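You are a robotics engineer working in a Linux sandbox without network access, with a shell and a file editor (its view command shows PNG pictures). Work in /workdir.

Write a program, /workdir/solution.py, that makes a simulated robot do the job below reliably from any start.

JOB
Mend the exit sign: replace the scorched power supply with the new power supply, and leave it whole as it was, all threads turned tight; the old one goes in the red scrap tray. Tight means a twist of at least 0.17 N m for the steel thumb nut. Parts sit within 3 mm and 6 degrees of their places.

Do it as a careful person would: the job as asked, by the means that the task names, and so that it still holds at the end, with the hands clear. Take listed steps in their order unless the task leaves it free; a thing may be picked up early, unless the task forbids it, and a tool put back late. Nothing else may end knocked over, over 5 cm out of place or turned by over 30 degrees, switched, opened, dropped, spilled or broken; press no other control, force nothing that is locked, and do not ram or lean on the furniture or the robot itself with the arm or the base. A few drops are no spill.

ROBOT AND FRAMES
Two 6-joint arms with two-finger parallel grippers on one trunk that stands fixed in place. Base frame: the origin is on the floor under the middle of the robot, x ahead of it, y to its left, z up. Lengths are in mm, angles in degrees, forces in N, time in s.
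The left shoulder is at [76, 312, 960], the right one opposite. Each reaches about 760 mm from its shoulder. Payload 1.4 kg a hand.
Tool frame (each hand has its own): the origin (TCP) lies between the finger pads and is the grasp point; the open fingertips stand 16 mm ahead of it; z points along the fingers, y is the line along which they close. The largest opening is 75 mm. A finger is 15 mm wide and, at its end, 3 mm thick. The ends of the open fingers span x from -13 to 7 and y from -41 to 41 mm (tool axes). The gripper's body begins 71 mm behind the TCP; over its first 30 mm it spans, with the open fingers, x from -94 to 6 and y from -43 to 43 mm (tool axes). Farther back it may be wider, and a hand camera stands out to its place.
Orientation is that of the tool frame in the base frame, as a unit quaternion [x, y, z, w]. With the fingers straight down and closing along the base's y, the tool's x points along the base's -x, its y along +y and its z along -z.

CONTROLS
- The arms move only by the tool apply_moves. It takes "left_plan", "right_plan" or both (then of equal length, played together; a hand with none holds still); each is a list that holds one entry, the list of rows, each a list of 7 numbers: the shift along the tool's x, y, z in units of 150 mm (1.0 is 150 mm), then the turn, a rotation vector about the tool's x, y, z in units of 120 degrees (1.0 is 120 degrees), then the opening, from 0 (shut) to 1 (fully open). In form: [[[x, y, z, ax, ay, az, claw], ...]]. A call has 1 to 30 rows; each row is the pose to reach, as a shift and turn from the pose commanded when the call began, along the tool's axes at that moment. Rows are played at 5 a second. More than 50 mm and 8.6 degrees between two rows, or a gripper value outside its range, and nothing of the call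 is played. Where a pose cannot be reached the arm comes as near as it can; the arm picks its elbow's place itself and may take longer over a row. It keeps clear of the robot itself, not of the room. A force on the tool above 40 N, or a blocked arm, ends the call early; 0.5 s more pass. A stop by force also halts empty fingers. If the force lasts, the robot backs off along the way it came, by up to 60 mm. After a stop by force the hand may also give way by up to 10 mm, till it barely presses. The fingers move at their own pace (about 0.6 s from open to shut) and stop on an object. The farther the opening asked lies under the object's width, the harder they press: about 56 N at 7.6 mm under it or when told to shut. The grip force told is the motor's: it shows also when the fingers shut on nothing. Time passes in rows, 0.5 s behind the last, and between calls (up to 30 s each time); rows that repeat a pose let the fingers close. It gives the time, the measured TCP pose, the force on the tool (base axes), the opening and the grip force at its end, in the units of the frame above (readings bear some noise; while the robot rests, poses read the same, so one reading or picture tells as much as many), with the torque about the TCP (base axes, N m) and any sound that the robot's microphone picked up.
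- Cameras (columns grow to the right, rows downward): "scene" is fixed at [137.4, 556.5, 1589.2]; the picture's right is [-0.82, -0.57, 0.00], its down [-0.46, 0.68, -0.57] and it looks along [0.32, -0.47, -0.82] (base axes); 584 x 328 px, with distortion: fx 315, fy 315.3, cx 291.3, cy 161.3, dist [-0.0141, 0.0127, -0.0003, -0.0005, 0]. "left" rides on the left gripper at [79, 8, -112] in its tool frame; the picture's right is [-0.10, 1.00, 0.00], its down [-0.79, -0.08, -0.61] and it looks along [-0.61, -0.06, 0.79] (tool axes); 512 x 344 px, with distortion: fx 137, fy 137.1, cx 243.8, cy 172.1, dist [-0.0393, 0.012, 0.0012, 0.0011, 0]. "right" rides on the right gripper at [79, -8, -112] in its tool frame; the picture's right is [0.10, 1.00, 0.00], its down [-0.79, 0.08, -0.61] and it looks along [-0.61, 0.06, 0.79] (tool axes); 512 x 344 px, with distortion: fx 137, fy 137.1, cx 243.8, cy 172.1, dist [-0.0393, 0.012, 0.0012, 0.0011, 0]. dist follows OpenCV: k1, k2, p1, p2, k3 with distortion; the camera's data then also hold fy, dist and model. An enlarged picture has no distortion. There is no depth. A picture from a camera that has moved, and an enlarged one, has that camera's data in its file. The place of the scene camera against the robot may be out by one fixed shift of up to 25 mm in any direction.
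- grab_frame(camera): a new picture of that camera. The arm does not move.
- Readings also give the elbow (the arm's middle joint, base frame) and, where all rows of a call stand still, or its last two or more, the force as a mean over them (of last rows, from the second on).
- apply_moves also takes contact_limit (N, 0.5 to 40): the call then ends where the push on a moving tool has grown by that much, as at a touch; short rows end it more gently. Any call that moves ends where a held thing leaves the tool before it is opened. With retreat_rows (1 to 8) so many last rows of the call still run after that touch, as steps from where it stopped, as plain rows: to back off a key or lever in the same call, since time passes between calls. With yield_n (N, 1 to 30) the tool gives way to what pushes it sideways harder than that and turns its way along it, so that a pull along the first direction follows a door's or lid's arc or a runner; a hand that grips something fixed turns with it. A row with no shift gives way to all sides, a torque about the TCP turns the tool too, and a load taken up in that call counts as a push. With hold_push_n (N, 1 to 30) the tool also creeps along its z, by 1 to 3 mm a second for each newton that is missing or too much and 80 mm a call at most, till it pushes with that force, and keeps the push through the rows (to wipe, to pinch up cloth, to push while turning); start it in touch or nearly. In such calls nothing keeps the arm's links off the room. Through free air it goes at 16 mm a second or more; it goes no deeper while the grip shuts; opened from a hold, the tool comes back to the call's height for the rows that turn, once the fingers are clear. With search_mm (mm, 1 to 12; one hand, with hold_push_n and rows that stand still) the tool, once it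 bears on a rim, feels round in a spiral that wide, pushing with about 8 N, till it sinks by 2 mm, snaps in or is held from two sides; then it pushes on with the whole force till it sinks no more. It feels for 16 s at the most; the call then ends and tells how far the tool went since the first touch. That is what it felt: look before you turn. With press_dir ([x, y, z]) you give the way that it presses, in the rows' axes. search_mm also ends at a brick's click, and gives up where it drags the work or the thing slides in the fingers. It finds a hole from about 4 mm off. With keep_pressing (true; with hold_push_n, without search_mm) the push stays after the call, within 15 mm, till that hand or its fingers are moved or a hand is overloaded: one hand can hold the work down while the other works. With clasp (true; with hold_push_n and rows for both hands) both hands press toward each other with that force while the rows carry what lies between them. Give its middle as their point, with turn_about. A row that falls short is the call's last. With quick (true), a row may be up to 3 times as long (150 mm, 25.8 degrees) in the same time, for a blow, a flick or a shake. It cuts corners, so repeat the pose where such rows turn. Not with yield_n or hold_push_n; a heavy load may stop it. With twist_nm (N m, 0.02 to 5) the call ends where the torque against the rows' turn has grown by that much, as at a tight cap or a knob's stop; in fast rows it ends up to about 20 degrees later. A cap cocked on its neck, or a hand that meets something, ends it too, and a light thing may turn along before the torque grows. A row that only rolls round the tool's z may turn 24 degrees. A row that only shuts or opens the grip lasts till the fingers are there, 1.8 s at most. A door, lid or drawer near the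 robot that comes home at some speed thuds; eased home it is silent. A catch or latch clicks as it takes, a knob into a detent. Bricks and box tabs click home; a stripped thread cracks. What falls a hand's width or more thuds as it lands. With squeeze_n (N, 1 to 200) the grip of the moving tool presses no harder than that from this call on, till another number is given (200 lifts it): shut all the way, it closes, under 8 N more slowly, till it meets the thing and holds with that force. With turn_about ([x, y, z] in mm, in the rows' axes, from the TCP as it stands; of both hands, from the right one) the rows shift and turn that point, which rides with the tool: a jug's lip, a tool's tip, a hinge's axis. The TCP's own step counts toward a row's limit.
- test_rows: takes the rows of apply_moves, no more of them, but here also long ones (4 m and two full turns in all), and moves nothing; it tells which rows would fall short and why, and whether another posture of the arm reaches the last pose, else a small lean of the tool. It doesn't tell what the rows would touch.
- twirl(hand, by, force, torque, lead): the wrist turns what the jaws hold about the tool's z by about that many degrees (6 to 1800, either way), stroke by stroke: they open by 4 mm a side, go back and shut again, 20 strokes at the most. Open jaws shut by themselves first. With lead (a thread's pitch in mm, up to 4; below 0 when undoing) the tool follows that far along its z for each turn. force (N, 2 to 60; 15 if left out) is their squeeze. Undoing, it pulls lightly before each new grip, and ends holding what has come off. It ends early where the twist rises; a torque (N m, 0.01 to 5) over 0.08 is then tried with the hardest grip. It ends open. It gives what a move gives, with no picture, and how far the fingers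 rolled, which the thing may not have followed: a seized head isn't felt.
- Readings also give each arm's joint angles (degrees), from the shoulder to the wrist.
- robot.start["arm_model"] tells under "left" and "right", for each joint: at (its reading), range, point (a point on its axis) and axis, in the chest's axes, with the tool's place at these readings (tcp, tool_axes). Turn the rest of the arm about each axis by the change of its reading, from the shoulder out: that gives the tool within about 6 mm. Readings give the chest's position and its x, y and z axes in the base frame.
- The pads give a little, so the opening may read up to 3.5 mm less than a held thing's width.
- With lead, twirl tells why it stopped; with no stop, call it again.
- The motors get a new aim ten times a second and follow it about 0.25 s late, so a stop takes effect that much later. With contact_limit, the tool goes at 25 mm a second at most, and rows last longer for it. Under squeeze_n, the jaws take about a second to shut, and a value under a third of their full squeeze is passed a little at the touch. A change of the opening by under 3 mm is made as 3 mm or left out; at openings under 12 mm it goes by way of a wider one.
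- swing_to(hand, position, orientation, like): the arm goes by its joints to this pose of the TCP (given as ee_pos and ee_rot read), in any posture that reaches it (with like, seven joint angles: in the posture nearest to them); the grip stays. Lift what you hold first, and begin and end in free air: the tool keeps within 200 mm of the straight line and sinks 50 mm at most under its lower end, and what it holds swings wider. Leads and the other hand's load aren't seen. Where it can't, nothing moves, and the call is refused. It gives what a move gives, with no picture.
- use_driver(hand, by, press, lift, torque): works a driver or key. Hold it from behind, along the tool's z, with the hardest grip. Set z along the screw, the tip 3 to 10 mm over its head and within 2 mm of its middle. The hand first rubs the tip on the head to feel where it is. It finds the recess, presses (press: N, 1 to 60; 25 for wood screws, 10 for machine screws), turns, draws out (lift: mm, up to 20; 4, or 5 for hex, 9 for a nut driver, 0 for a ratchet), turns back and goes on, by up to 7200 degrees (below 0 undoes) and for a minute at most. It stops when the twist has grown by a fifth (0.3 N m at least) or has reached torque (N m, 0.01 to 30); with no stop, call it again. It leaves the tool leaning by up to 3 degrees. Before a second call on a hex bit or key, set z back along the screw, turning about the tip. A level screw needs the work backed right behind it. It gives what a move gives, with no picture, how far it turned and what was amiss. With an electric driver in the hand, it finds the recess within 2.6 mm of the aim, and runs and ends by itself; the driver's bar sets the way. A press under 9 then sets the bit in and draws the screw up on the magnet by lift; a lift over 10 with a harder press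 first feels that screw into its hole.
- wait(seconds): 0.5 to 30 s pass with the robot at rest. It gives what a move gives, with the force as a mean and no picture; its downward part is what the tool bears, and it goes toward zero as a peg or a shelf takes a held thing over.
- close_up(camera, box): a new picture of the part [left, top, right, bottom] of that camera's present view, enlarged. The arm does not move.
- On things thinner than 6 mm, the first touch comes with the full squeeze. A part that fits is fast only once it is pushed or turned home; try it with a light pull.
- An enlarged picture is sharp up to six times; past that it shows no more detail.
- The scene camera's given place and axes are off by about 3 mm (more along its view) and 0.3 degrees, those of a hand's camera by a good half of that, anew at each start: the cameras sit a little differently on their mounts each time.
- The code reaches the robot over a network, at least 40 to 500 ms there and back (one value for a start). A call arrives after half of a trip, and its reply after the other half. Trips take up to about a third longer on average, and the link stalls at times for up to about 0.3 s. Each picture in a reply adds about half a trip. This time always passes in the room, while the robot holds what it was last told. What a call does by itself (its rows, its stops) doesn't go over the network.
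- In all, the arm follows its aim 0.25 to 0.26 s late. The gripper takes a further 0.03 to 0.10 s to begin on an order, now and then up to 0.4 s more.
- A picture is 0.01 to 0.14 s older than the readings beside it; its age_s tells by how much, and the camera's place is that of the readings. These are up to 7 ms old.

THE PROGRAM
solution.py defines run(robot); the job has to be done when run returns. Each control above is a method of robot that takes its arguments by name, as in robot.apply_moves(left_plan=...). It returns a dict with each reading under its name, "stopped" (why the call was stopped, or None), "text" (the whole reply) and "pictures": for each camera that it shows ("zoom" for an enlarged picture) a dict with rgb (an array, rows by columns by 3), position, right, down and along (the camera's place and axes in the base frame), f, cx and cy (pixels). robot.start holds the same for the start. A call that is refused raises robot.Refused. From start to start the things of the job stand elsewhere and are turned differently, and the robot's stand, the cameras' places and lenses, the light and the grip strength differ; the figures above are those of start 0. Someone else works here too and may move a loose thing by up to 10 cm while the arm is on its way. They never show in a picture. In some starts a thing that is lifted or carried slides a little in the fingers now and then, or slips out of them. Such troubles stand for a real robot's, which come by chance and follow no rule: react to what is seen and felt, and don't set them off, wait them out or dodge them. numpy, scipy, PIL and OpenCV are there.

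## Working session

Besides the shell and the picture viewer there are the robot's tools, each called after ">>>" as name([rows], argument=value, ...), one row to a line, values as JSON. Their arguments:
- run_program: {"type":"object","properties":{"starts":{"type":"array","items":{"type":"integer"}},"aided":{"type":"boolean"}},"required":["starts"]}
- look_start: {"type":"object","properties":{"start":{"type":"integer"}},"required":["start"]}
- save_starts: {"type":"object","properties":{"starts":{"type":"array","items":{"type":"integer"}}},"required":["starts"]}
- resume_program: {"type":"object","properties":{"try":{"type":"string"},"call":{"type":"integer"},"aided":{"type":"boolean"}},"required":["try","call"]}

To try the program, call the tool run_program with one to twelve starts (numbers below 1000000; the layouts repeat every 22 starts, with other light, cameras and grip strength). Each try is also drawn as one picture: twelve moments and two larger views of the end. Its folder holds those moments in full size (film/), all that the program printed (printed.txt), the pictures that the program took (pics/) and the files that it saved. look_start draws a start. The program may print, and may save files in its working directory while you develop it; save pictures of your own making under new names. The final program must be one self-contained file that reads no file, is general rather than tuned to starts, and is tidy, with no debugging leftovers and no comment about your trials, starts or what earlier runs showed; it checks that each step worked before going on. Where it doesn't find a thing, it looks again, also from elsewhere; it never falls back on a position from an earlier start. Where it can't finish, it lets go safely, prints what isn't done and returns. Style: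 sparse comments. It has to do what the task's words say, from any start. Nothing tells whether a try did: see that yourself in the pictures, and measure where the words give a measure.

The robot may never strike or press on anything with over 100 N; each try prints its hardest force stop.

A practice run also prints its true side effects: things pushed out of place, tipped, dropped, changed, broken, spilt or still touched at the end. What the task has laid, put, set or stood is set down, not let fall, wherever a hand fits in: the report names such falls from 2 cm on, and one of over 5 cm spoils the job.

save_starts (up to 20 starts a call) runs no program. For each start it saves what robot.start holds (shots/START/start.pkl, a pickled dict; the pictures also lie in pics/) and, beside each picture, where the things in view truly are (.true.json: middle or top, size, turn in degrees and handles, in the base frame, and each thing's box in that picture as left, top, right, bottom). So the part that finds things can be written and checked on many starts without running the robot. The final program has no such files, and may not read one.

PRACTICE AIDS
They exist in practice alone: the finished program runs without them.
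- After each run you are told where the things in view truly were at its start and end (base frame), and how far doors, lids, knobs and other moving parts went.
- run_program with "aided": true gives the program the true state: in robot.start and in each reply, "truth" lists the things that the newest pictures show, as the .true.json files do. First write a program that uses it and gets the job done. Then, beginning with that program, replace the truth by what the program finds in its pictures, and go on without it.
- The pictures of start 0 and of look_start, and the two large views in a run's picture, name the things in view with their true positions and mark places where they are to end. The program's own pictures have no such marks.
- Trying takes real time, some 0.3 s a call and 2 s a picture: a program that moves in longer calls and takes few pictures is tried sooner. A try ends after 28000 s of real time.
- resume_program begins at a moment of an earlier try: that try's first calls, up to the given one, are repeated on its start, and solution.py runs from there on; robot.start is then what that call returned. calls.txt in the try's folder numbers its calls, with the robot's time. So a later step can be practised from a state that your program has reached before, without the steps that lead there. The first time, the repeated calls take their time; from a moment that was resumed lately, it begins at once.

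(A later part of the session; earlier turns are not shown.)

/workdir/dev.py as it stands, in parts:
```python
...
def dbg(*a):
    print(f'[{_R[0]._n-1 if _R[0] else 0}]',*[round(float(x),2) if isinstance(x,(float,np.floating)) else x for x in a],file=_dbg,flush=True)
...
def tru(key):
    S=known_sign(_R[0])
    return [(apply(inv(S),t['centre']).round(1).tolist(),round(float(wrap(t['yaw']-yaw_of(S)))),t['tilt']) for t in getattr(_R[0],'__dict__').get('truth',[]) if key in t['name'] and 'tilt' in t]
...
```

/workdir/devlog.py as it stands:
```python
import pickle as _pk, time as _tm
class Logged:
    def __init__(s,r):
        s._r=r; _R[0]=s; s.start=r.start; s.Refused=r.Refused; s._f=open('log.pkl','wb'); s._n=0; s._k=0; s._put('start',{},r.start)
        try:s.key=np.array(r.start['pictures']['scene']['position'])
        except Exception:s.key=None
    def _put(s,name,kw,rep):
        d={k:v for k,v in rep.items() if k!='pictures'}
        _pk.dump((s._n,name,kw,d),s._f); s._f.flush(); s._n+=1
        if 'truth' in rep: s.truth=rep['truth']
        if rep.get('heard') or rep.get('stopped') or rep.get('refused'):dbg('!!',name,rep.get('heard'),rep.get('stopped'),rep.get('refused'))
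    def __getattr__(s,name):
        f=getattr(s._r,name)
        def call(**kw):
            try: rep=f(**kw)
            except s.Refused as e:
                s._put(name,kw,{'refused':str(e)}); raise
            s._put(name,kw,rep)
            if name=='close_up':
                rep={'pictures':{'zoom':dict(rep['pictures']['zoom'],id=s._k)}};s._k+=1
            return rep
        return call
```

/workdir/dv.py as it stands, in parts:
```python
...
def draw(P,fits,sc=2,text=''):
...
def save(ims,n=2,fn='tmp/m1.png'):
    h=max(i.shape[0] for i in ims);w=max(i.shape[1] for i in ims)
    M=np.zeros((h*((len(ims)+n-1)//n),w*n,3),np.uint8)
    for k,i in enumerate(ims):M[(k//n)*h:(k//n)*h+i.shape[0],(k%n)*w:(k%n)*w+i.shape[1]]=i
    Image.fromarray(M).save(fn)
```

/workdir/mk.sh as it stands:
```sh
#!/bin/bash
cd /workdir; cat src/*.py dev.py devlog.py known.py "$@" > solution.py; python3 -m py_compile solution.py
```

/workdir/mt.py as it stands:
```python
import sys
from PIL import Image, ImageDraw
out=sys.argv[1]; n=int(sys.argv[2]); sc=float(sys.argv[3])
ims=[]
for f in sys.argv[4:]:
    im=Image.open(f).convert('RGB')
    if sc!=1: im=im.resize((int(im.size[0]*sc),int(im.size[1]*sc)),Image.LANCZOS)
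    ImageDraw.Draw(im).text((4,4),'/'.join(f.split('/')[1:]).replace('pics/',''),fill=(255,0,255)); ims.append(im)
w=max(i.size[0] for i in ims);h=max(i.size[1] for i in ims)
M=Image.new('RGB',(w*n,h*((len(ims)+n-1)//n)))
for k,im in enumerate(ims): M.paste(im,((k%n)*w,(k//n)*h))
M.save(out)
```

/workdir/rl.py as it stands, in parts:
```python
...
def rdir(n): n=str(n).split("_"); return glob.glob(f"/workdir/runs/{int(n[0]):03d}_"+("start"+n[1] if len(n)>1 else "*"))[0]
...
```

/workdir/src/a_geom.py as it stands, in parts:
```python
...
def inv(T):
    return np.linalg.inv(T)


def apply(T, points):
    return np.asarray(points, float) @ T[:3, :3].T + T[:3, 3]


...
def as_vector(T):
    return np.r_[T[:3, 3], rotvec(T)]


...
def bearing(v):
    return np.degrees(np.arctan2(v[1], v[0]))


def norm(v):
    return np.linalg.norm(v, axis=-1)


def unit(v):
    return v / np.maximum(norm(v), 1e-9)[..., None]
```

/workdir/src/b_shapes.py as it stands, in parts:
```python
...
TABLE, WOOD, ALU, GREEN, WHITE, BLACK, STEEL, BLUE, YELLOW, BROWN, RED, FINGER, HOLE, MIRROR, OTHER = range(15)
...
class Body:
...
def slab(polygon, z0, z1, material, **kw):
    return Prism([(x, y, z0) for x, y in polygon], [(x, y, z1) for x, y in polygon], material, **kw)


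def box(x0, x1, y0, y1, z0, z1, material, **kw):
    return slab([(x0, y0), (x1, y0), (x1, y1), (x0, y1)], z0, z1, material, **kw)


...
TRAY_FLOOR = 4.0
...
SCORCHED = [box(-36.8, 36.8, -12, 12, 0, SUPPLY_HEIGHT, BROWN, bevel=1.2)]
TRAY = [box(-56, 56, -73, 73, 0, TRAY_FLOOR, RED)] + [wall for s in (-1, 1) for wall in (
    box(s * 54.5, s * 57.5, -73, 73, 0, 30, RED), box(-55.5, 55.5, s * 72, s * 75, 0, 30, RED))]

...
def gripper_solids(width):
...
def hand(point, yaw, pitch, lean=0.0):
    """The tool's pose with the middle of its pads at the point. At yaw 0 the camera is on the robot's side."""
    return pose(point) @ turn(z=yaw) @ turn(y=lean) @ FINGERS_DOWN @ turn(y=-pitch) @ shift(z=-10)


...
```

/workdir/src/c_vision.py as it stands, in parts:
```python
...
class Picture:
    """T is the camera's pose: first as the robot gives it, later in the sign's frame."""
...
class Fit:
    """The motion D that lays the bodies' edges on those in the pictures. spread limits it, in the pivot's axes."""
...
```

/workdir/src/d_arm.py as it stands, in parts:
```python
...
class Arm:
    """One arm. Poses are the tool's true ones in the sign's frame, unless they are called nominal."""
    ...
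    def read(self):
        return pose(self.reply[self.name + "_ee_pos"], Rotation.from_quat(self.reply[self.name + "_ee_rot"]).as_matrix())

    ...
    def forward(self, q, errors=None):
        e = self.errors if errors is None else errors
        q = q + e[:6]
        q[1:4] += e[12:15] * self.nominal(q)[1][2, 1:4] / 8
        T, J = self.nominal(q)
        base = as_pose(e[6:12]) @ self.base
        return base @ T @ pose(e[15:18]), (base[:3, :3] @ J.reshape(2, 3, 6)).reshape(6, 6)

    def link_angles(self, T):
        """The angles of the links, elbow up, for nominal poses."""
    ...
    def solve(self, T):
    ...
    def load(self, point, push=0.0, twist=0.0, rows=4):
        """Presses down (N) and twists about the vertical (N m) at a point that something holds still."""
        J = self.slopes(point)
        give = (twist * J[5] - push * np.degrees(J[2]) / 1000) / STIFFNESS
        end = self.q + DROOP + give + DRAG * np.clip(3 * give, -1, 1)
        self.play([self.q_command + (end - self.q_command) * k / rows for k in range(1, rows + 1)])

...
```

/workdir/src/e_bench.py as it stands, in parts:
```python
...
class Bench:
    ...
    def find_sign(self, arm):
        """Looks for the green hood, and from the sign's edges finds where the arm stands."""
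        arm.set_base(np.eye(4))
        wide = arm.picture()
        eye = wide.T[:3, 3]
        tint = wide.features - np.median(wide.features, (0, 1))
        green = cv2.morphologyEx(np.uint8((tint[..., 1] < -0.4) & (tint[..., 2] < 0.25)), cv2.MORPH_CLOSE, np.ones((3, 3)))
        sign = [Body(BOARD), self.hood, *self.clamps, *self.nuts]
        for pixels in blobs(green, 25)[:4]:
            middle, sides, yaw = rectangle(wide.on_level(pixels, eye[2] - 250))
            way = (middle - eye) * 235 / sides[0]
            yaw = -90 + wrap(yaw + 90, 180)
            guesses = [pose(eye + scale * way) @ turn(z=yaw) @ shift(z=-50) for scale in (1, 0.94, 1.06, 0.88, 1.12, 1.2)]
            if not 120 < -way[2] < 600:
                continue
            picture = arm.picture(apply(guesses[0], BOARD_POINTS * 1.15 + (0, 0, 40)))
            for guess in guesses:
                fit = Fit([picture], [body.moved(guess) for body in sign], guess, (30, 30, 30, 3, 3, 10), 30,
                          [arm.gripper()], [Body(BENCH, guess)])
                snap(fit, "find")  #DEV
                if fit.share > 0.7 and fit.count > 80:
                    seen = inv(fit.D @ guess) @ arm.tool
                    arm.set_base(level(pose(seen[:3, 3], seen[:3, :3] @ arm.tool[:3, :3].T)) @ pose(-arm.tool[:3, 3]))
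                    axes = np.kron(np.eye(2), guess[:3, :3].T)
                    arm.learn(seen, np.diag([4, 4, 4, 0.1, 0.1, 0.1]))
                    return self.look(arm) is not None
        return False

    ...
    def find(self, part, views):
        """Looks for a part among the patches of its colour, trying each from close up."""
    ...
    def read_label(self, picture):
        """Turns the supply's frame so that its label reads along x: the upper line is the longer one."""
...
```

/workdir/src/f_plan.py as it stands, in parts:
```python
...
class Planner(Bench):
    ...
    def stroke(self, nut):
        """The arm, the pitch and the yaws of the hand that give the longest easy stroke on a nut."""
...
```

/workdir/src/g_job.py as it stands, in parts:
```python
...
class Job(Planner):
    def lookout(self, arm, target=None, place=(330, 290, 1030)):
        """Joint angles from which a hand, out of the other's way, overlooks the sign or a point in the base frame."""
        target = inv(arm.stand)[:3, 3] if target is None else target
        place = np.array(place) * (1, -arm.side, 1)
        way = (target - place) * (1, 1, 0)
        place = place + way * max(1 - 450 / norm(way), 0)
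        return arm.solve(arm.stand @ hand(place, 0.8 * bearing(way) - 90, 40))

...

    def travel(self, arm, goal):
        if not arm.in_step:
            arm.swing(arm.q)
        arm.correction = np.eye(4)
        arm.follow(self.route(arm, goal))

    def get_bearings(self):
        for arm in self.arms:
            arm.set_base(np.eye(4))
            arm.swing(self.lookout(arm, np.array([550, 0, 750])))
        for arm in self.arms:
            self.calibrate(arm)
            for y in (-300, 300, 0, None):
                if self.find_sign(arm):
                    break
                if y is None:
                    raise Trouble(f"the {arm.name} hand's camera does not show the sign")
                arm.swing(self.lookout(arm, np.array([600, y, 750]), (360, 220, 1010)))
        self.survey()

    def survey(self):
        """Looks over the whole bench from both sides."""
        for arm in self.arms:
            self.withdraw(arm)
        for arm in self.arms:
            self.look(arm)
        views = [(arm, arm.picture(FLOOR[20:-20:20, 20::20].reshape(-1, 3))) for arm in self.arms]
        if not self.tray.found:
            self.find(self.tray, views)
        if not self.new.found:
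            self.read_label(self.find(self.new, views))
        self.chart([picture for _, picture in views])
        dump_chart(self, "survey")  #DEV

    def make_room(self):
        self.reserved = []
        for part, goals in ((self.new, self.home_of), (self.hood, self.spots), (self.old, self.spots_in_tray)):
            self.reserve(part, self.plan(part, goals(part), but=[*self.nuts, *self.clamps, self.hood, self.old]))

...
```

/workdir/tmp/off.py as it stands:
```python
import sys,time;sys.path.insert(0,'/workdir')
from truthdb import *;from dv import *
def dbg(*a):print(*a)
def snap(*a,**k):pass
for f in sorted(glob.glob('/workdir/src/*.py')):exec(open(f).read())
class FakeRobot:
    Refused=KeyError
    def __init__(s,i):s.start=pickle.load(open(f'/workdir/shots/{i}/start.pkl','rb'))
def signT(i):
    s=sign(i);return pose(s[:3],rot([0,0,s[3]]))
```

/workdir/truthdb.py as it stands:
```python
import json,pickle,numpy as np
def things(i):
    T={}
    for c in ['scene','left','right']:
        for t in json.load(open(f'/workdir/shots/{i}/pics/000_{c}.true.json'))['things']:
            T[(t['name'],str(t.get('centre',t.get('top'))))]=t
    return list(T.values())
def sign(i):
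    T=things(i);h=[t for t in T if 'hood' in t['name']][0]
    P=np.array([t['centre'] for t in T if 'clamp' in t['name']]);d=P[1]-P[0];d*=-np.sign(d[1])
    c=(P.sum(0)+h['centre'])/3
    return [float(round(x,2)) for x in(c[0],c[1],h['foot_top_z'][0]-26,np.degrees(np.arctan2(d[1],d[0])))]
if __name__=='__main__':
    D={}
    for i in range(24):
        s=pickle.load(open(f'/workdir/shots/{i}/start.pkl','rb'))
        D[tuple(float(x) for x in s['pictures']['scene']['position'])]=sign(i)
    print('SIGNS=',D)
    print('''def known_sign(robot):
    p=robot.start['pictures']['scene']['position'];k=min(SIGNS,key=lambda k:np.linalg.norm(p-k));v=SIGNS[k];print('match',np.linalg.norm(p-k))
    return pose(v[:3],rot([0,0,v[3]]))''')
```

>>> run_program(starts=[3], aided=true)

```text
start 3: the program ran to its end; ended at 10 s after 20 calls; force stops 0; side effects: none; picture: runs/016_start3/film.png
truly, at the start (base frame, mm): green sign hood middle [484.0, 106.0, 790.0], turned -83.0 degrees; black end clamp middle [470.0, 233.0, 793.0], turned -83.0 degrees; black end clamp middle [499.0, -21.0, 793.0], turned 97.0 degrees; new power supply middle [465.0, 407.0, 758.0], turned 77.0 degrees; steel thumb nut middle [469.0, 239.0, 821.0], turned -83.0 degrees; steel thumb nut middle [500.0, -27.0, 821.0], turned -83.0 degrees; scrap tray top [601.0, -185.0, 750.0], turned -77.0 degrees; blue plug lead middle [315.0, 522.0, 749.0]; blue barrel plug middle [405.0, 499.0, 753.0], turned -83.0 degrees; red plug lead middle [302.0, 636.0, 749.0]; blue barrel plug middle [397.0, 565.0, 753.0], turned -83.0 degrees; red barrel plug middle [392.0, 613.0, 753.0], turned -83.0 degrees; red barrel plug middle [384.0, 679.0, 753.0], turned -83.0 degrees; red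 scrap tray middle [601.0, -185.0, 761.0], turned -77.0 degrees
truly, at the end (base frame, mm): green sign hood middle [484.0, 106.0, 790.0], turned -83.0 degrees; black end clamp middle [470.0, 233.0, 793.0], turned -83.0 degrees; black end clamp middle [499.0, -21.0, 793.0], turned 97.0 degrees; new power supply middle [465.0, 407.0, 758.0], turned 77.0 degrees; steel thumb nut middle [469.0, 239.0, 821.0], turned -83.0 degrees; steel thumb nut middle [500.0, -27.0, 821.0], turned -83.0 degrees; scrap tray top [601.0, -185.0, 750.0], turned -77.0 degrees; exit sign leaflet middle [633.0, 208.0, 895.0], turned -84.0 degrees; blue barrel plug middle [405.0, 499.0, 753.0], turned -83.0 degrees; blue plug lead middle [315.0, 522.0, 749.0]; blue barrel plug middle [397.0, 565.0, 753.0], turned -83.0 degrees; red scrap tray middle [601.0, -185.0, 761.0], turned -77.0 degrees; red barrel plug middle [392.0, 613.0, 753.0], turned -83.0 degrees; red plug lead middle [302.0, 636.0, 749.0]
the scrap tray is not to be seen
```

```bash
cd /workdir && cat runs/016_start3/dbg.txt | cut -c1-200; cat > fv.py <<'EOF'
exec(open('/workdir/tmp/off.py').read())
def fits(r):
    f=open(rdir(r)+'/fits.pkl','rb');L=[]
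    while True:
        try:L.append(pickle.load(f))
        except EOFError:return L
def zooms(r):
    Z=sorted(glob.glob(rdir(r)+'/pics/*zoom.png'),key=lambda f:int(f.split('/')[-1].split('_')[0]))
    n=sum(l[1]=='close_up' for l in load(r));return Z[len(Z)-n:]
def args(d,Z):
    d=dict(d);d.pop('call');P=[]
    for i,T in d['pictures']:
        p=Picture(pic(Z[i]));p.T=T;P.append(p)
    d['pictures']=P
    for k in('bodies','others','carried'):d[k]=[Body(globals()[b] if isinstance(b,str) else gripper_solids(b),T) for b,T in d[k]]
    return d
if __name__=='__main__':
    ims=[]
    for a in sys.argv[1:]:
        if a[0]=='r':L=fits(a[1:]);Z=zooms(a[1:]);r=a;continue
        d=args(L[int(a)],Z);F=Fit(**d)
        for p in d['pictures']:ims.append(draw(p,[F],1.5 if len(sys.argv)<7 else 1,f'{r} {a} {F.share:.2f} {F.count}'))
    save(ims,2 if len(sys.argv)<7 else 3)
EOF
python3 mt.py tmp/m1.png 3 1 $(ls runs/016_start3/pics/*zoom.png | sed -n '2,4p;6p;9,16p')
```

```text
[3]   fit0 fingers 0.94 200
[5]   fit1 find 0.9 438
[6]   fit2 look 0.97 434 left [6.5  6.45 6.39 1.05 1.01 1.06] [ 0.74  0.52  0.18 -0.08  0.13  0.01]
[7]   fit3 fingers 0.92 199
[9]   fit4 find 0.96 480
[10]   fit5 look 0.98 507 right [6.51 6.44 6.38 1.04 1.02 1.06] [ 0.11 -0.08  0.21 -0.03  0.06 -0.03]
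[12]   fit6 look 0.97 436 left [2.71 3.26 2.78 0.69 0.53 0.47] [ 0.02  0.03  0.1  -0.02  0.01  0.01]
[13]   fit7 look 0.97 532 right [2.08 3.35 3.47 0.7  0.52 0.45] [-0.26 -0.05  1.57  0.23  0.17 -0.06]
[16]   fit8 scrap tray 0.23 32 [12.4  -1.56 -0.07 -0.    0.   -0.27]
[16]   fit9 scrap tray 0.2 32 [ 1.19 -1.66 -0.05 -0.    0.01 -2.54]
[16]   fit10 scrap tray 0.11 15 [-4.2  -3.75  0.05  0.02 -0.01  8.71]
[16]   fit11 scrap tray 0.58 61 [ 5.46 -1.23  0.04  0.   -0.   -0.09]
[16]   fit12 scrap tray 0.11 13 [-3.23  6.74  0.01 -0.02 -0.01  8.21]
[16]   fit13 scrap tray 0.08 13 [1.2  0.87 0.05 0.02 0.01 0.96]
[17]   fit14 scrap tray 0.44 46 [ 15.71 -10.16  -0.03  -0.03  -0.01  -2.37]
[17]   fit15 scrap tray 0.17 17 [-6.14 -2.03 -0.06 -0.02  0.01 -3.81]
[17]   fit16 scrap tray 0.25 27 [ 4.23  4.59  0.14 -0.02 -0.02 -4.63]
[17]   fit17 scrap tray 0.33 35 [-2.45  2.69  0.02  0.06 -0.   -1.32]
[17]   fit18 scrap tray 0.27 22 [-3.69  2.96 -0.02 -0.01 -0.02 17.48]
[17]   fit19 scrap tray 0.07 11 [-3.5   2.89 -0.07 -0.    0.02  0.98]
[18]   fit20 scrap tray 0.07 7 [-6.21  1.28  0.11 -0.01 -0.01 -7.69]
[18]   fit21 scrap tray 0.05 6 [-1.18  5.23  0.03 -0.    0.   -3.65]
[18]   fit22 scrap tray 0.08 9 [ 0.44 -0.44 -0.01  0.   -0.   -0.9 ]
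[18]   fit23 scrap tray 0.05 4 [ 5.51  0.15 -0.09 -0.    0.01 -3.06]
[18]   fit24 scrap tray 0.04 5 [ 1.48 11.34  0.04 -0.01  0.01  7.39]
[18]   fit25 scrap tray 0.07 8 [-2.06  5.05  0.05 -0.   -0.   -0.58]
[19]   fit26 scrap tray 0.04 5 [-5.27  2.98  0.08 -0.01 -0.01 -3.04]
[19]   fit27 scrap tray 0.15 19 [0.01 0.77 0.01 0.   0.01 0.71]
[19]   fit28 scrap tray 0.03 4 [ -3.54 -12.51  -0.01   0.01  -0.     3.13]
[19]   fit29 scrap tray 0.07 7 [-0.44  0.25  0.01  0.   -0.    5.78]
[19]   fit30 scrap tray 0.04 6 [-2.6   4.76  0.05 -0.   -0.    0.32]
[19]   fit31 scrap tray 0.14 18 [-18.38  -5.93   0.26   0.    -0.02   0.84]
[20]   fit32 scrap tray 0.11 14 [ 4.11 -8.85 -0.04 -0.    0.    2.98]
[20]   fit33 scrap tray 0.02 4 [ 2.55 -3.29 -0.02 -0.   -0.    0.4 ]
[20]   fit34 scrap tray 0.03 5 [-3.45  2.13 -0.02 -0.01 -0.01  7.68]
[20]   fit35 scrap tray 0.07 10 [-7.56 -1.42 -0.01 -0.   -0.   10.56]
[20]   fit36 scrap tray 0.01 3 [-1.63  1.3   0.01  0.    0.    1.47]
[20]   fit37 scrap tray 0.02 4 [ 4.19  5.78  0.02  0.    0.   -1.88]
[20] cpu 2.63
```

View /workdir/tmp/m1.png

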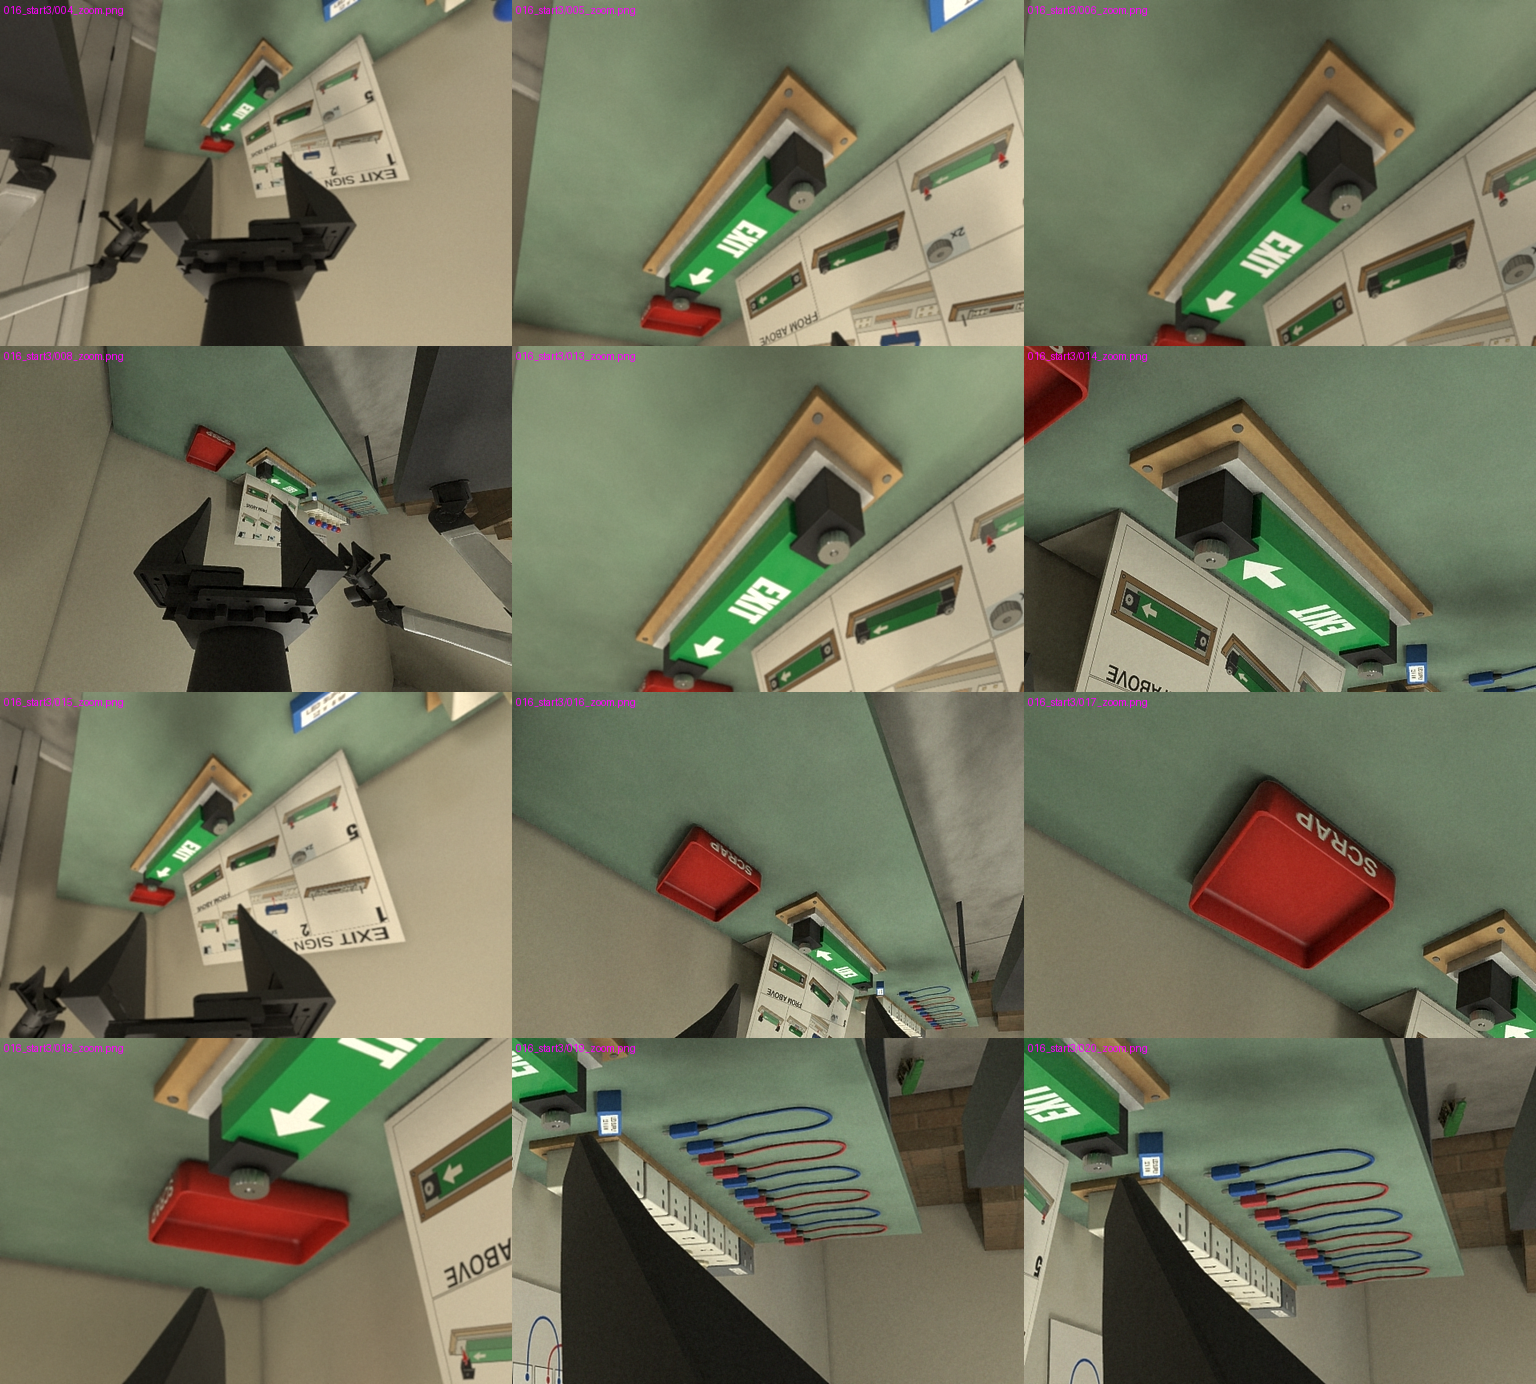

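```bash
cd /workdir && python3 fv.py r16 11 14
```

```text
(no output)
```

View /workdir/tmp/m1.png

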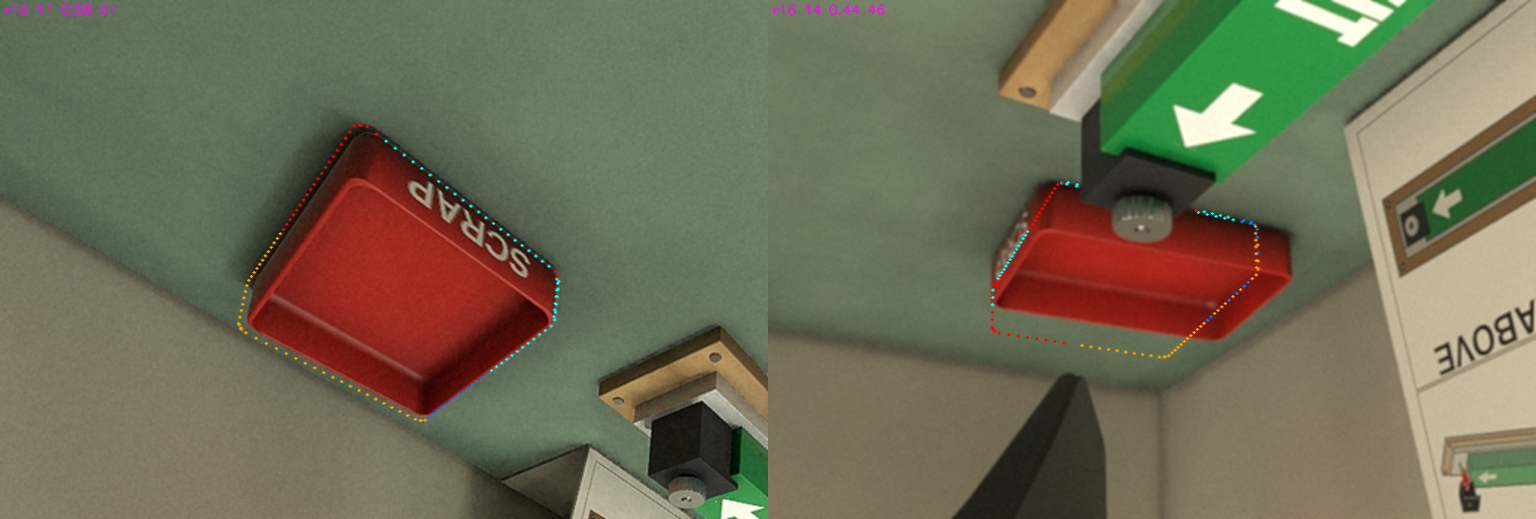

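```bash
cd /workdir && cat > tmp/ed.py <<'EOF'
def sub(f,a,b):
    f=f if '/' in f or f.endswith('.py') else [x for x in __import__('glob').glob('/workdir/src/*.py') if x.split('/')[-1][0]==f][0]
    s=open(f).read();assert s.count(a)==1,(f,a,s.count(a));open(f,'w').write(s.replace(a,b))
def between(f,a,b,new):
    f=[x for x in __import__('glob').glob('/workdir/src/*.py') if x.split('/')[-1][0]==f][0]
    s=open(f).read();assert s.count(a)==1,(f,a,s.count(a));i=s.index(a);j=s.index(b,i+1) if b else len(s);open(f,'w').write(s[:i]+new+s[j:])
EOF
python3 - <<'EOF'
import sys;sys.path.insert(0,'/workdir');exec(open('/workdir/tmp/ed.py').read())
from truthdb import *
print({str(t['size']) for i in range(24) for t in things(i) if t['name']=='red scrap tray'})
between('g',"    def lookout(self","    def travel(",'''    def lookout(self, arm, target, place=(320, 290, 1020)):
        """Joint angles from which a hand, out of the other's way, looks at a point."""
        place = np.array(place) * (1, -arm.side, 1)
        way = apply(inv(arm.stand), target) - place
        nearer = max(norm(way[:2]) - 450, 0)
        pitch = np.clip(bearing((80 - way[2], 110 + norm(way[:2]) - nearer)) - 18, 15, 38)
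        return arm.solve(arm.stand @ hand(place + nearer * unit(way * (1, 1, 0)), np.clip(bearing(way), -60, 60) - 90, pitch))

    def withdraw(self, arm, target=None):
        q = self.lookout(arm, (170 * arm.side, -20, 0) if target is None else target)
        if np.abs(q - arm.q).max() > 4:
            self.travel(arm, arm.forward(q)[0])

''')
sub('g',"np.array([550, 0, 750])","(550, 0, 750)")
sub('g',"np.array([600, y, 750]), (360, 220, 1010)","(600, y, 750), (350, 220, 1000)")
sub('b','''TRAY = [box(-56, 56, -73, 73, 0, TRAY_FLOOR, RED)] + [wall for s in (-1, 1) for wall in (
    box(s * 54.5, s * 57.5, -73, 73, 0, 30, RED), box(-55.5, 55.5, s * 72, s * 75, 0, 30, RED))]''',
'''TRAY_RIM = np.array([(75, -50), (75, 50), (67.5, 57.5), (-67.5, 57.5), (-75, 50), (-75, -50), (-67.5, -57.5), (67.5, -57.5)])
TRAY = [slab(0.97 * TRAY_RIM, 0, TRAY_FLOOR, RED, traced=False)] + [
    slab([a, b, 0.95 * b, 0.95 * a], 0, 30, RED) for a, b in zip(TRAY_RIM, np.roll(TRAY_RIM, 1, 0))]''')
sub('e','''                    axes = np.kron(np.eye(2), guess[:3, :3].T)
''','')
sub('g','''        if not self.tray.found:
            self.find(self.tray, views)
        if not self.new.found:
            self.read_label(self.find(self.new, views))
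''','''        _pk.dump([(p.id, p.T, a.tool) for a, p in views], open("views.pkl", "wb"))  #DEV
        if not self.new.found:
            self.read_label(self.find(self.new, views))
        if not self.tray.found:
            self.find(self.tray, views)
''')
EOF
cat > ex6.py <<'EOF'
def run(robot):
    robot=Logged(robot);J=Job(robot);t=_tm.process_time()
    try:
        J.get_bearings()
        J.make_room()
        for n in J.nuts:J.stroke(n)
    except Trouble as e:print(e)
    robot.truth=robot.start['truth']+robot.truth
    dbg('new',as_vector(J.new.T),tru('new power')[:1],'tray',as_vector(J.tray.T),tru('red scrap')[:1])
    dbg('cpu',_tm.process_time()-t)
EOF
./mk.sh ex6.py
```

```text
{'[115.0, 150.0, 30.0]'}
```

>>> run_program(starts=[3,17,18,19], aided=true)

```text
start 3: the program ran to its end; ended at 11 s after 18 calls; force stops 0; side effects: none; picture: runs/017_start3/film.png
truly, at the start (base frame, mm): green sign hood middle [484.0, 106.0, 790.0], turned -83.0 degrees; black end clamp middle [470.0, 233.0, 793.0], turned -83.0 degrees; black end clamp middle [499.0, -21.0, 793.0], turned 97.0 degrees; new power supply middle [465.0, 407.0, 758.0], turned 77.0 degrees; steel thumb nut middle [469.0, 239.0, 821.0], turned -83.0 degrees; steel thumb nut middle [500.0, -27.0, 821.0], turned -83.0 degrees; scrap tray top [601.0, -185.0, 750.0], turned -77.0 degrees; blue plug lead middle [315.0, 522.0, 749.0]; blue barrel plug middle [405.0, 499.0, 753.0], turned -83.0 degrees; red plug lead middle [302.0, 636.0, 749.0]; blue barrel plug middle [397.0, 565.0, 753.0], turned -83.0 degrees; red barrel plug middle [392.0, 613.0, 753.0], turned -83.0 degrees; red barrel plug middle [384.0, 679.0, 753.0], turned -83.0 degrees; red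 scrap tray middle [601.0, -185.0, 761.0], turned -77.0 degrees
truly, at the end (base frame, mm): green sign hood middle [484.0, 106.0, 790.0], turned -83.0 degrees; black end clamp middle [470.0, 233.0, 793.0], turned -83.0 degrees; black end clamp middle [499.0, -21.0, 793.0], turned 97.0 degrees; new power supply middle [465.0, 407.0, 758.0], turned 77.0 degrees; steel thumb nut middle [469.0, 239.0, 821.0], turned -83.0 degrees; steel thumb nut middle [500.0, -27.0, 821.0], turned -83.0 degrees; scrap tray top [601.0, -185.0, 750.0], turned -77.0 degrees; blue barrel plug middle [405.0, 499.0, 753.0], turned -83.0 degrees; exit sign leaflet middle [633.0, 208.0, 895.0], turned -84.0 degrees; blue plug lead middle [315.0, 522.0, 749.0]; blue barrel plug middle [397.0, 565.0, 753.0], turned -83.0 degrees; red scrap tray middle [601.0, -185.0, 761.0], turned -77.0 degrees; red barrel plug middle [392.0, 613.0, 753.0], turned -83.0 degrees; red plug lead middle [302.0, 636.0, 749.0]

start 17: the program ran to its end; ended at 13 s after 22 calls; force stops 0; side effects: none; picture: runs/017_start17/film.png
truly, at the start (base frame, mm): green sign hood middle [474.0, -270.0, 787.0], turned -133.0 degrees; black end clamp middle [562.0, -177.0, 789.0], turned -133.0 degrees; black end clamp middle [386.0, -363.0, 789.0], turned 47.0 degrees; new power supply middle [495.0, -63.0, 755.0], turned -11.0 degrees; steel thumb nut middle [566.0, -172.0, 817.0], turned -133.0 degrees; steel thumb nut middle [382.0, -367.0, 817.0], turned -133.0 degrees; scrap tray top [234.0, -449.0, 747.0], turned -159.0 degrees; red scrap tray middle [234.0, -449.0, 758.0], turned -159.0 degrees; exit sign leaflet middle [606.0, -336.0, 892.0], turned -131.0 degrees
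truly, at the end (base frame, mm): green sign hood middle [474.0, -270.0, 787.0], turned -133.0 degrees; black end clamp middle [562.0, -177.0, 789.0], turned -133.0 degrees; black end clamp middle [386.0, -363.0, 789.0], turned 47.0 degrees; new power supply middle [495.0, -63.0, 755.0], turned -11.0 degrees; steel thumb nut middle [566.0, -172.0, 817.0], turned -133.0 degrees; steel thumb nut middle [382.0, -367.0, 817.0], turned -133.0 degrees; scrap tray top [234.0, -449.0, 747.0], turned -159.0 degrees; red scrap tray middle [234.0, -449.0, 758.0], turned -159.0 degrees; exit sign leaflet middle [606.0, -336.0, 892.0], turned -131.0 degrees
the scrap tray is not to be seen

start 18: the program ran to its end; ended at 16 s after 22 calls; force stops 0; side effects: none; picture: runs/017_start18/film.png
truly, at the start (base frame, mm): green sign hood middle [527.0, 93.0, 774.0], turned -88.0 degrees; black end clamp middle [522.0, 220.0, 777.0], turned -88.0 degrees; black end clamp middle [532.0, -35.0, 777.0], turned 92.0 degrees; new power supply middle [608.0, 331.0, 742.0], turned -102.0 degrees; steel thumb nut middle [522.0, 226.0, 805.0], turned -88.0 degrees; steel thumb nut middle [532.0, -41.0, 805.0], turned -88.0 degrees; scrap tray top [492.0, -184.0, 734.0], turned -78.0 degrees; blue plug lead middle [390.0, 520.0, 733.0]; red scrap tray middle [492.0, -184.0, 745.0], turned -78.0 degrees; red plug lead middle [386.0, 635.0, 733.0]; blue barrel plug middle [478.0, 490.0, 737.0], turned -88.0 degrees; blue barrel plug middle [475.0, 556.0, 737.0], turned -88.0 degrees; red barrel plug middle [474.0, 605.0, 737.0], turned -88.0 degrees; red barrel plug middle [471.0, 671.0, 737.0], turned -88.0 degrees; exit sign leaflet middle [671.0, 51.0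, 879.0], turned -85.0 degrees
truly, at the end (base frame, mm): green sign hood middle [527.0, 93.0, 774.0], turned -88.0 degrees; black end clamp middle [522.0, 220.0, 777.0], turned -88.0 degrees; black end clamp middle [532.0, -35.0, 777.0], turned 92.0 degrees; new power supply middle [608.0, 331.0, 742.0], turned -102.0 degrees; steel thumb nut middle [522.0, 226.0, 805.0], turned -88.0 degrees; steel thumb nut middle [532.0, -41.0, 805.0], turned -88.0 degrees; scrap tray top [492.0, -184.0, 734.0], turned -78.0 degrees; red scrap tray middle [492.0, -184.0, 745.0], turned -78.0 degrees; blue plug lead middle [390.0, 520.0, 733.0]; blue barrel plug middle [478.0, 490.0, 737.0], turned -88.0 degrees; blue barrel plug middle [475.0, 556.0, 737.0], turned -88.0 degrees
the scrap tray is not to be seen

start 19: the program ran to its end; ended at 1 s after 1 calls; force stops 0; side effects: none; picture: runs/017_start19/film.png
truly, at the start (base frame, mm): green sign hood middle [525.0, 88.0, 790.0], turned -84.0 degrees; black end clamp middle [511.0, 215.0, 792.0], turned -84.0 degrees; black end clamp middle [539.0, -39.0, 792.0], turned 96.0 degrees; new power supply middle [443.0, 81.0, 758.0], turned -76.0 degrees; steel thumb nut middle [510.0, 221.0, 820.0], turned -84.0 degrees; steel thumb nut middle [540.0, -45.0, 820.0], turned -84.0 degrees; scrap tray top [498.0, -232.0, 750.0], turned -108.0 degrees; blue plug lead middle [357.0, 504.0, 749.0]; red plug lead middle [344.0, 619.0, 749.0]; blue barrel plug middle [447.0, 481.0, 753.0], turned -84.0 degrees; blue barrel plug middle [440.0, 547.0, 753.0], turned -84.0 degrees; red barrel plug middle [434.0, 595.0, 753.0], turned -84.0 degrees; red barrel plug middle [427.0, 661.0, 753.0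], turned -84.0 degrees; red scrap tray middle [498.0, -232.0, 761.0], turned -108.0 degrees; exit sign leaflet middle [674.0, 65.0, 895.0], turned -82.0 degrees
truly, at the end (base frame, mm): green sign hood middle [525.0, 88.0, 790.0], turned -84.0 degrees; black end clamp middle [511.0, 215.0, 792.0], turned -84.0 degrees; black end clamp middle [539.0, -39.0, 792.0], turned 96.0 degrees; new power supply middle [443.0, 81.0, 758.0], turned -76.0 degrees; steel thumb nut middle [510.0, 221.0, 820.0], turned -84.0 degrees; steel thumb nut middle [540.0, -45.0, 820.0], turned -84.0 degrees; scrap tray top [498.0, -232.0, 750.0], turned -108.0 degrees; blue plug lead middle [357.0, 504.0, 749.0]; blue barrel plug middle [447.0, 481.0, 753.0], turned -84.0 degrees; red scrap tray middle [498.0, -232.0, 761.0], turned -108.0 degrees; blue barrel plug middle [440.0, 547.0, 753.0], turned -84.0 degrees; red barrel plug middle [434.0, 595.0, 753.0], turned -84.0 degrees; red plug lead middle [344.0, 619.0, 749.0]; exit sign leaflet middle [674.0, 65.0, 895.0], turned -82.0 degrees
a pose is out of the right arm's reach
```

```bash
cd /workdir && cat runs/017_start3/dbg.txt | cut -c1-220; for s in 17 18; do grep -v "scrap tray 0.[012]" runs/017_start$s/dbg.txt | cut -c1-160 | tail -n +7; done; cat > tmp/t4.py <<'EOF'
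exec(open('/workdir/tmp/off.py').read())
for i in (3,19):
  for n in('left','right'):
    A=Arm(FakeRobot(i),n);print(A.zero,A.link_angles(A.home),A.limits.T[:,0])
EOF
python3 tmp/t4.py; python3 mt.py tmp/m1.png 3 1 $(for s in 3 17 18; do ls runs/017_start$s/pics/*zoom.png | sed -n '11,13p'; done) runs/017_start3/chart*  $(for s in 17 18; do ls runs/017_start$s/pics/*zoom.png | sed -n '14p'; done)
```

```text
[3]   fit0 fingers 0.91 192
[5]   fit1 find 0.88 403
[6]   fit2 look 0.97 436 left [6.49 6.45 6.37 1.05 1.01 1.06] [ 0.78  0.3  -0.01 -0.06  0.11  0.06]
[7]   fit3 fingers 0.76 165
[9]   fit4 find 0.97 471
[10]   fit5 look 0.97 504 right [6.5  6.45 6.37 1.05 1.01 1.06] [-0.18  0.16  0.22 -0.04  0.04  0.01]
[13]   fit6 look 0.97 524 left [4.45 3.65 3.59 1.69 0.59 0.64] [-1.13 -0.46  0.86  0.13 -0.11  0.29]
[14]   fit7 look 0.98 482 right [2.1  3.33 3.4  0.65 0.4  0.47] [ 1.47 -1.62  1.52  0.01  0.13 -0.22]
[17]   fit8 new supply 1.0 191 [ 1.05 -0.05  0.24  0.15 -0.03  0.25]
[17] label 5.33 5.41
[18]   fit9 scrap tray 0.63 79 [ 1.57 -1.42 -0.3   0.03 -0.07 -0.29]
[18] plan new supply 3.91 2 [('left', array([-3., -0., 26.]), 20, array([0., 0.]), 0, -90)]
[18] plan hood 3.04 2 [('left', array([-13.,  -0.,  33.]), 20, array([ -72., -102.]), 0, -90)]
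[18] plan scorched supply 11.97 4 [('left', array([-3., -0., 26.]), 20, array([  96., -114.]), 120, 30), ('right', array([-3., -0., 26.]), 20, array([300.,  85.]), 126, 36)]
[18] stroke -167.47 left 20 [-112   35]
[18] stroke -135.25 right 20 [-49  70]
[18] new [-301.7    15.47    0.24   -0.     -0.21  160.05] [([-301.3, 14.9, 12.0], 160, 0)] tray [299.8   84.99  -0.3   -0.03  -0.08  95.65] [([302.4, 82.9, 15.0], 6, 0)]
[18] cpu 15.67
[13]   fit6 look 0.97 294 left [6.56 6.29 8.24 0.88 0.53 0.75] [-1.4  -0.85 -1.26  0.01 -0.07  0.25]
[14]   fit7 look 0.99 540 right [5.16 4.76 4.18 2.22 1.48 0.56] [-2.73  1.12 -0.5   0.75  0.77 -0.07]
[17]   fit8 new supply 0.99 65 [ 2.67  1.56 -0.08 -0.01 -0.02 -5.69]
[17] label 5.36 5.43
[18]   fit9 scrap tray 0.54 73 [-2.27 -1.23  0.22 -0.   -0.01 -0.56]
[18]   fit10 scrap tray 0.49 66 [ -2.4   -1.23   0.19  -0.01  -0.01 -25.36]
[18]   fit12 scrap tray 0.3 40 [20.22  4.27  0.05 -0.01 -0.02 -1.16]
[19]   fit15 scrap tray 0.59 71 [-3.35  0.63 -0.39  0.25 -0.03  1.11]
[19]   fit16 scrap tray 0.59 71 [ -3.41   0.59  -0.4    0.24   0.06 -23.89]
[19]   fit18 scrap tray 0.32 39 [14.1   2.45  0.19  0.05  0.11  2.98]
[22] new [-164.4  -125.23   -0.08   -0.03    0.    121.86] [([-164.8, -127.0, 12.0], 122, 0)] tray [-509.73  -45.32    0.      0.      0.     46.63] [([295.0, -
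[22] cpu 2.6
[9]   fit6 find 0.94 482
[10]   fit7 look 0.97 520 right [6.5  6.45 6.37 1.05 1.01 1.06] [-0.   -0.56  0.67 -0.08 -0.14 -0.03]
[13]   fit8 look 0.96 498 left [4.46 3.82 3.53 1.61 0.67 0.61] [-2.83 -2.72  0.85 -1.67  0.3  -0.28]
[14]   fit9 look 0.97 464 right [2.46 3.4  3.67 0.7  0.42 0.48] [ 0.33 -0.38  0.2  -0.08 -0.1  -0.1 ]
[17]   fit10 new supply 0.91 77 [ 0.34  6.4   0.14  0.07  0.03 -9.69]
[17] label 5.47 5.4
[18]   fit11 scrap tray 0.49 66 [ 1.39 -2.52  0.29  0.04 -0.02 -1.09]
[18]   fit13 scrap tray 0.48 65 [ 1.39 -2.52  0.27  0.03 -0.03 23.9 ]
[19]   fit17 scrap tray 0.48 67 [-1.01 -2.55 -0.08 -0.06 -0.   -0.06]
[19]   fit18 scrap tray 0.48 67 [ -1.02  -2.57  -0.06  -0.05  -0.02 -25.04]
[19]   fit19 scrap tray 0.47 66 [-1.   -2.53 -0.12 -0.06  0.03 24.91]
[19]   fit20 scrap tray 0.3 40 [13.27 15.4   0.09 -0.06  0.03 -0.22]
[22] new [-235.7    90.08    0.14    0.06    0.03  -14.85] [([-235.0, 90.3, 12.0], -14, 0)] tray [-508.49  -39.78    0.      0.      0.     34.15] [([275.1, -45
[22] cpu 2.93
[-38.85   4.19  96.53  78.83  90.47 -38.68] [-38.79   4.27  82.65 -87.37   0.47 -38.62] [-146.  171.]
[30.95 15.5  82.68 81.54 89.47 30.88] [-30.9   15.62  68.74 -84.63   0.52 -30.83] [-146.  171.]
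[-36.49   4.51  96.22  78.9   90.73 -36.16] [-36.44   4.59  82.32 -87.28   0.73 -36.1 ] [-146.  171.]
[42.9  14.57 84.17 81.33 90.4  42.69] [-42.84  14.69  70.22 -84.83  -0.4  -42.64] [-146.  171.]
```

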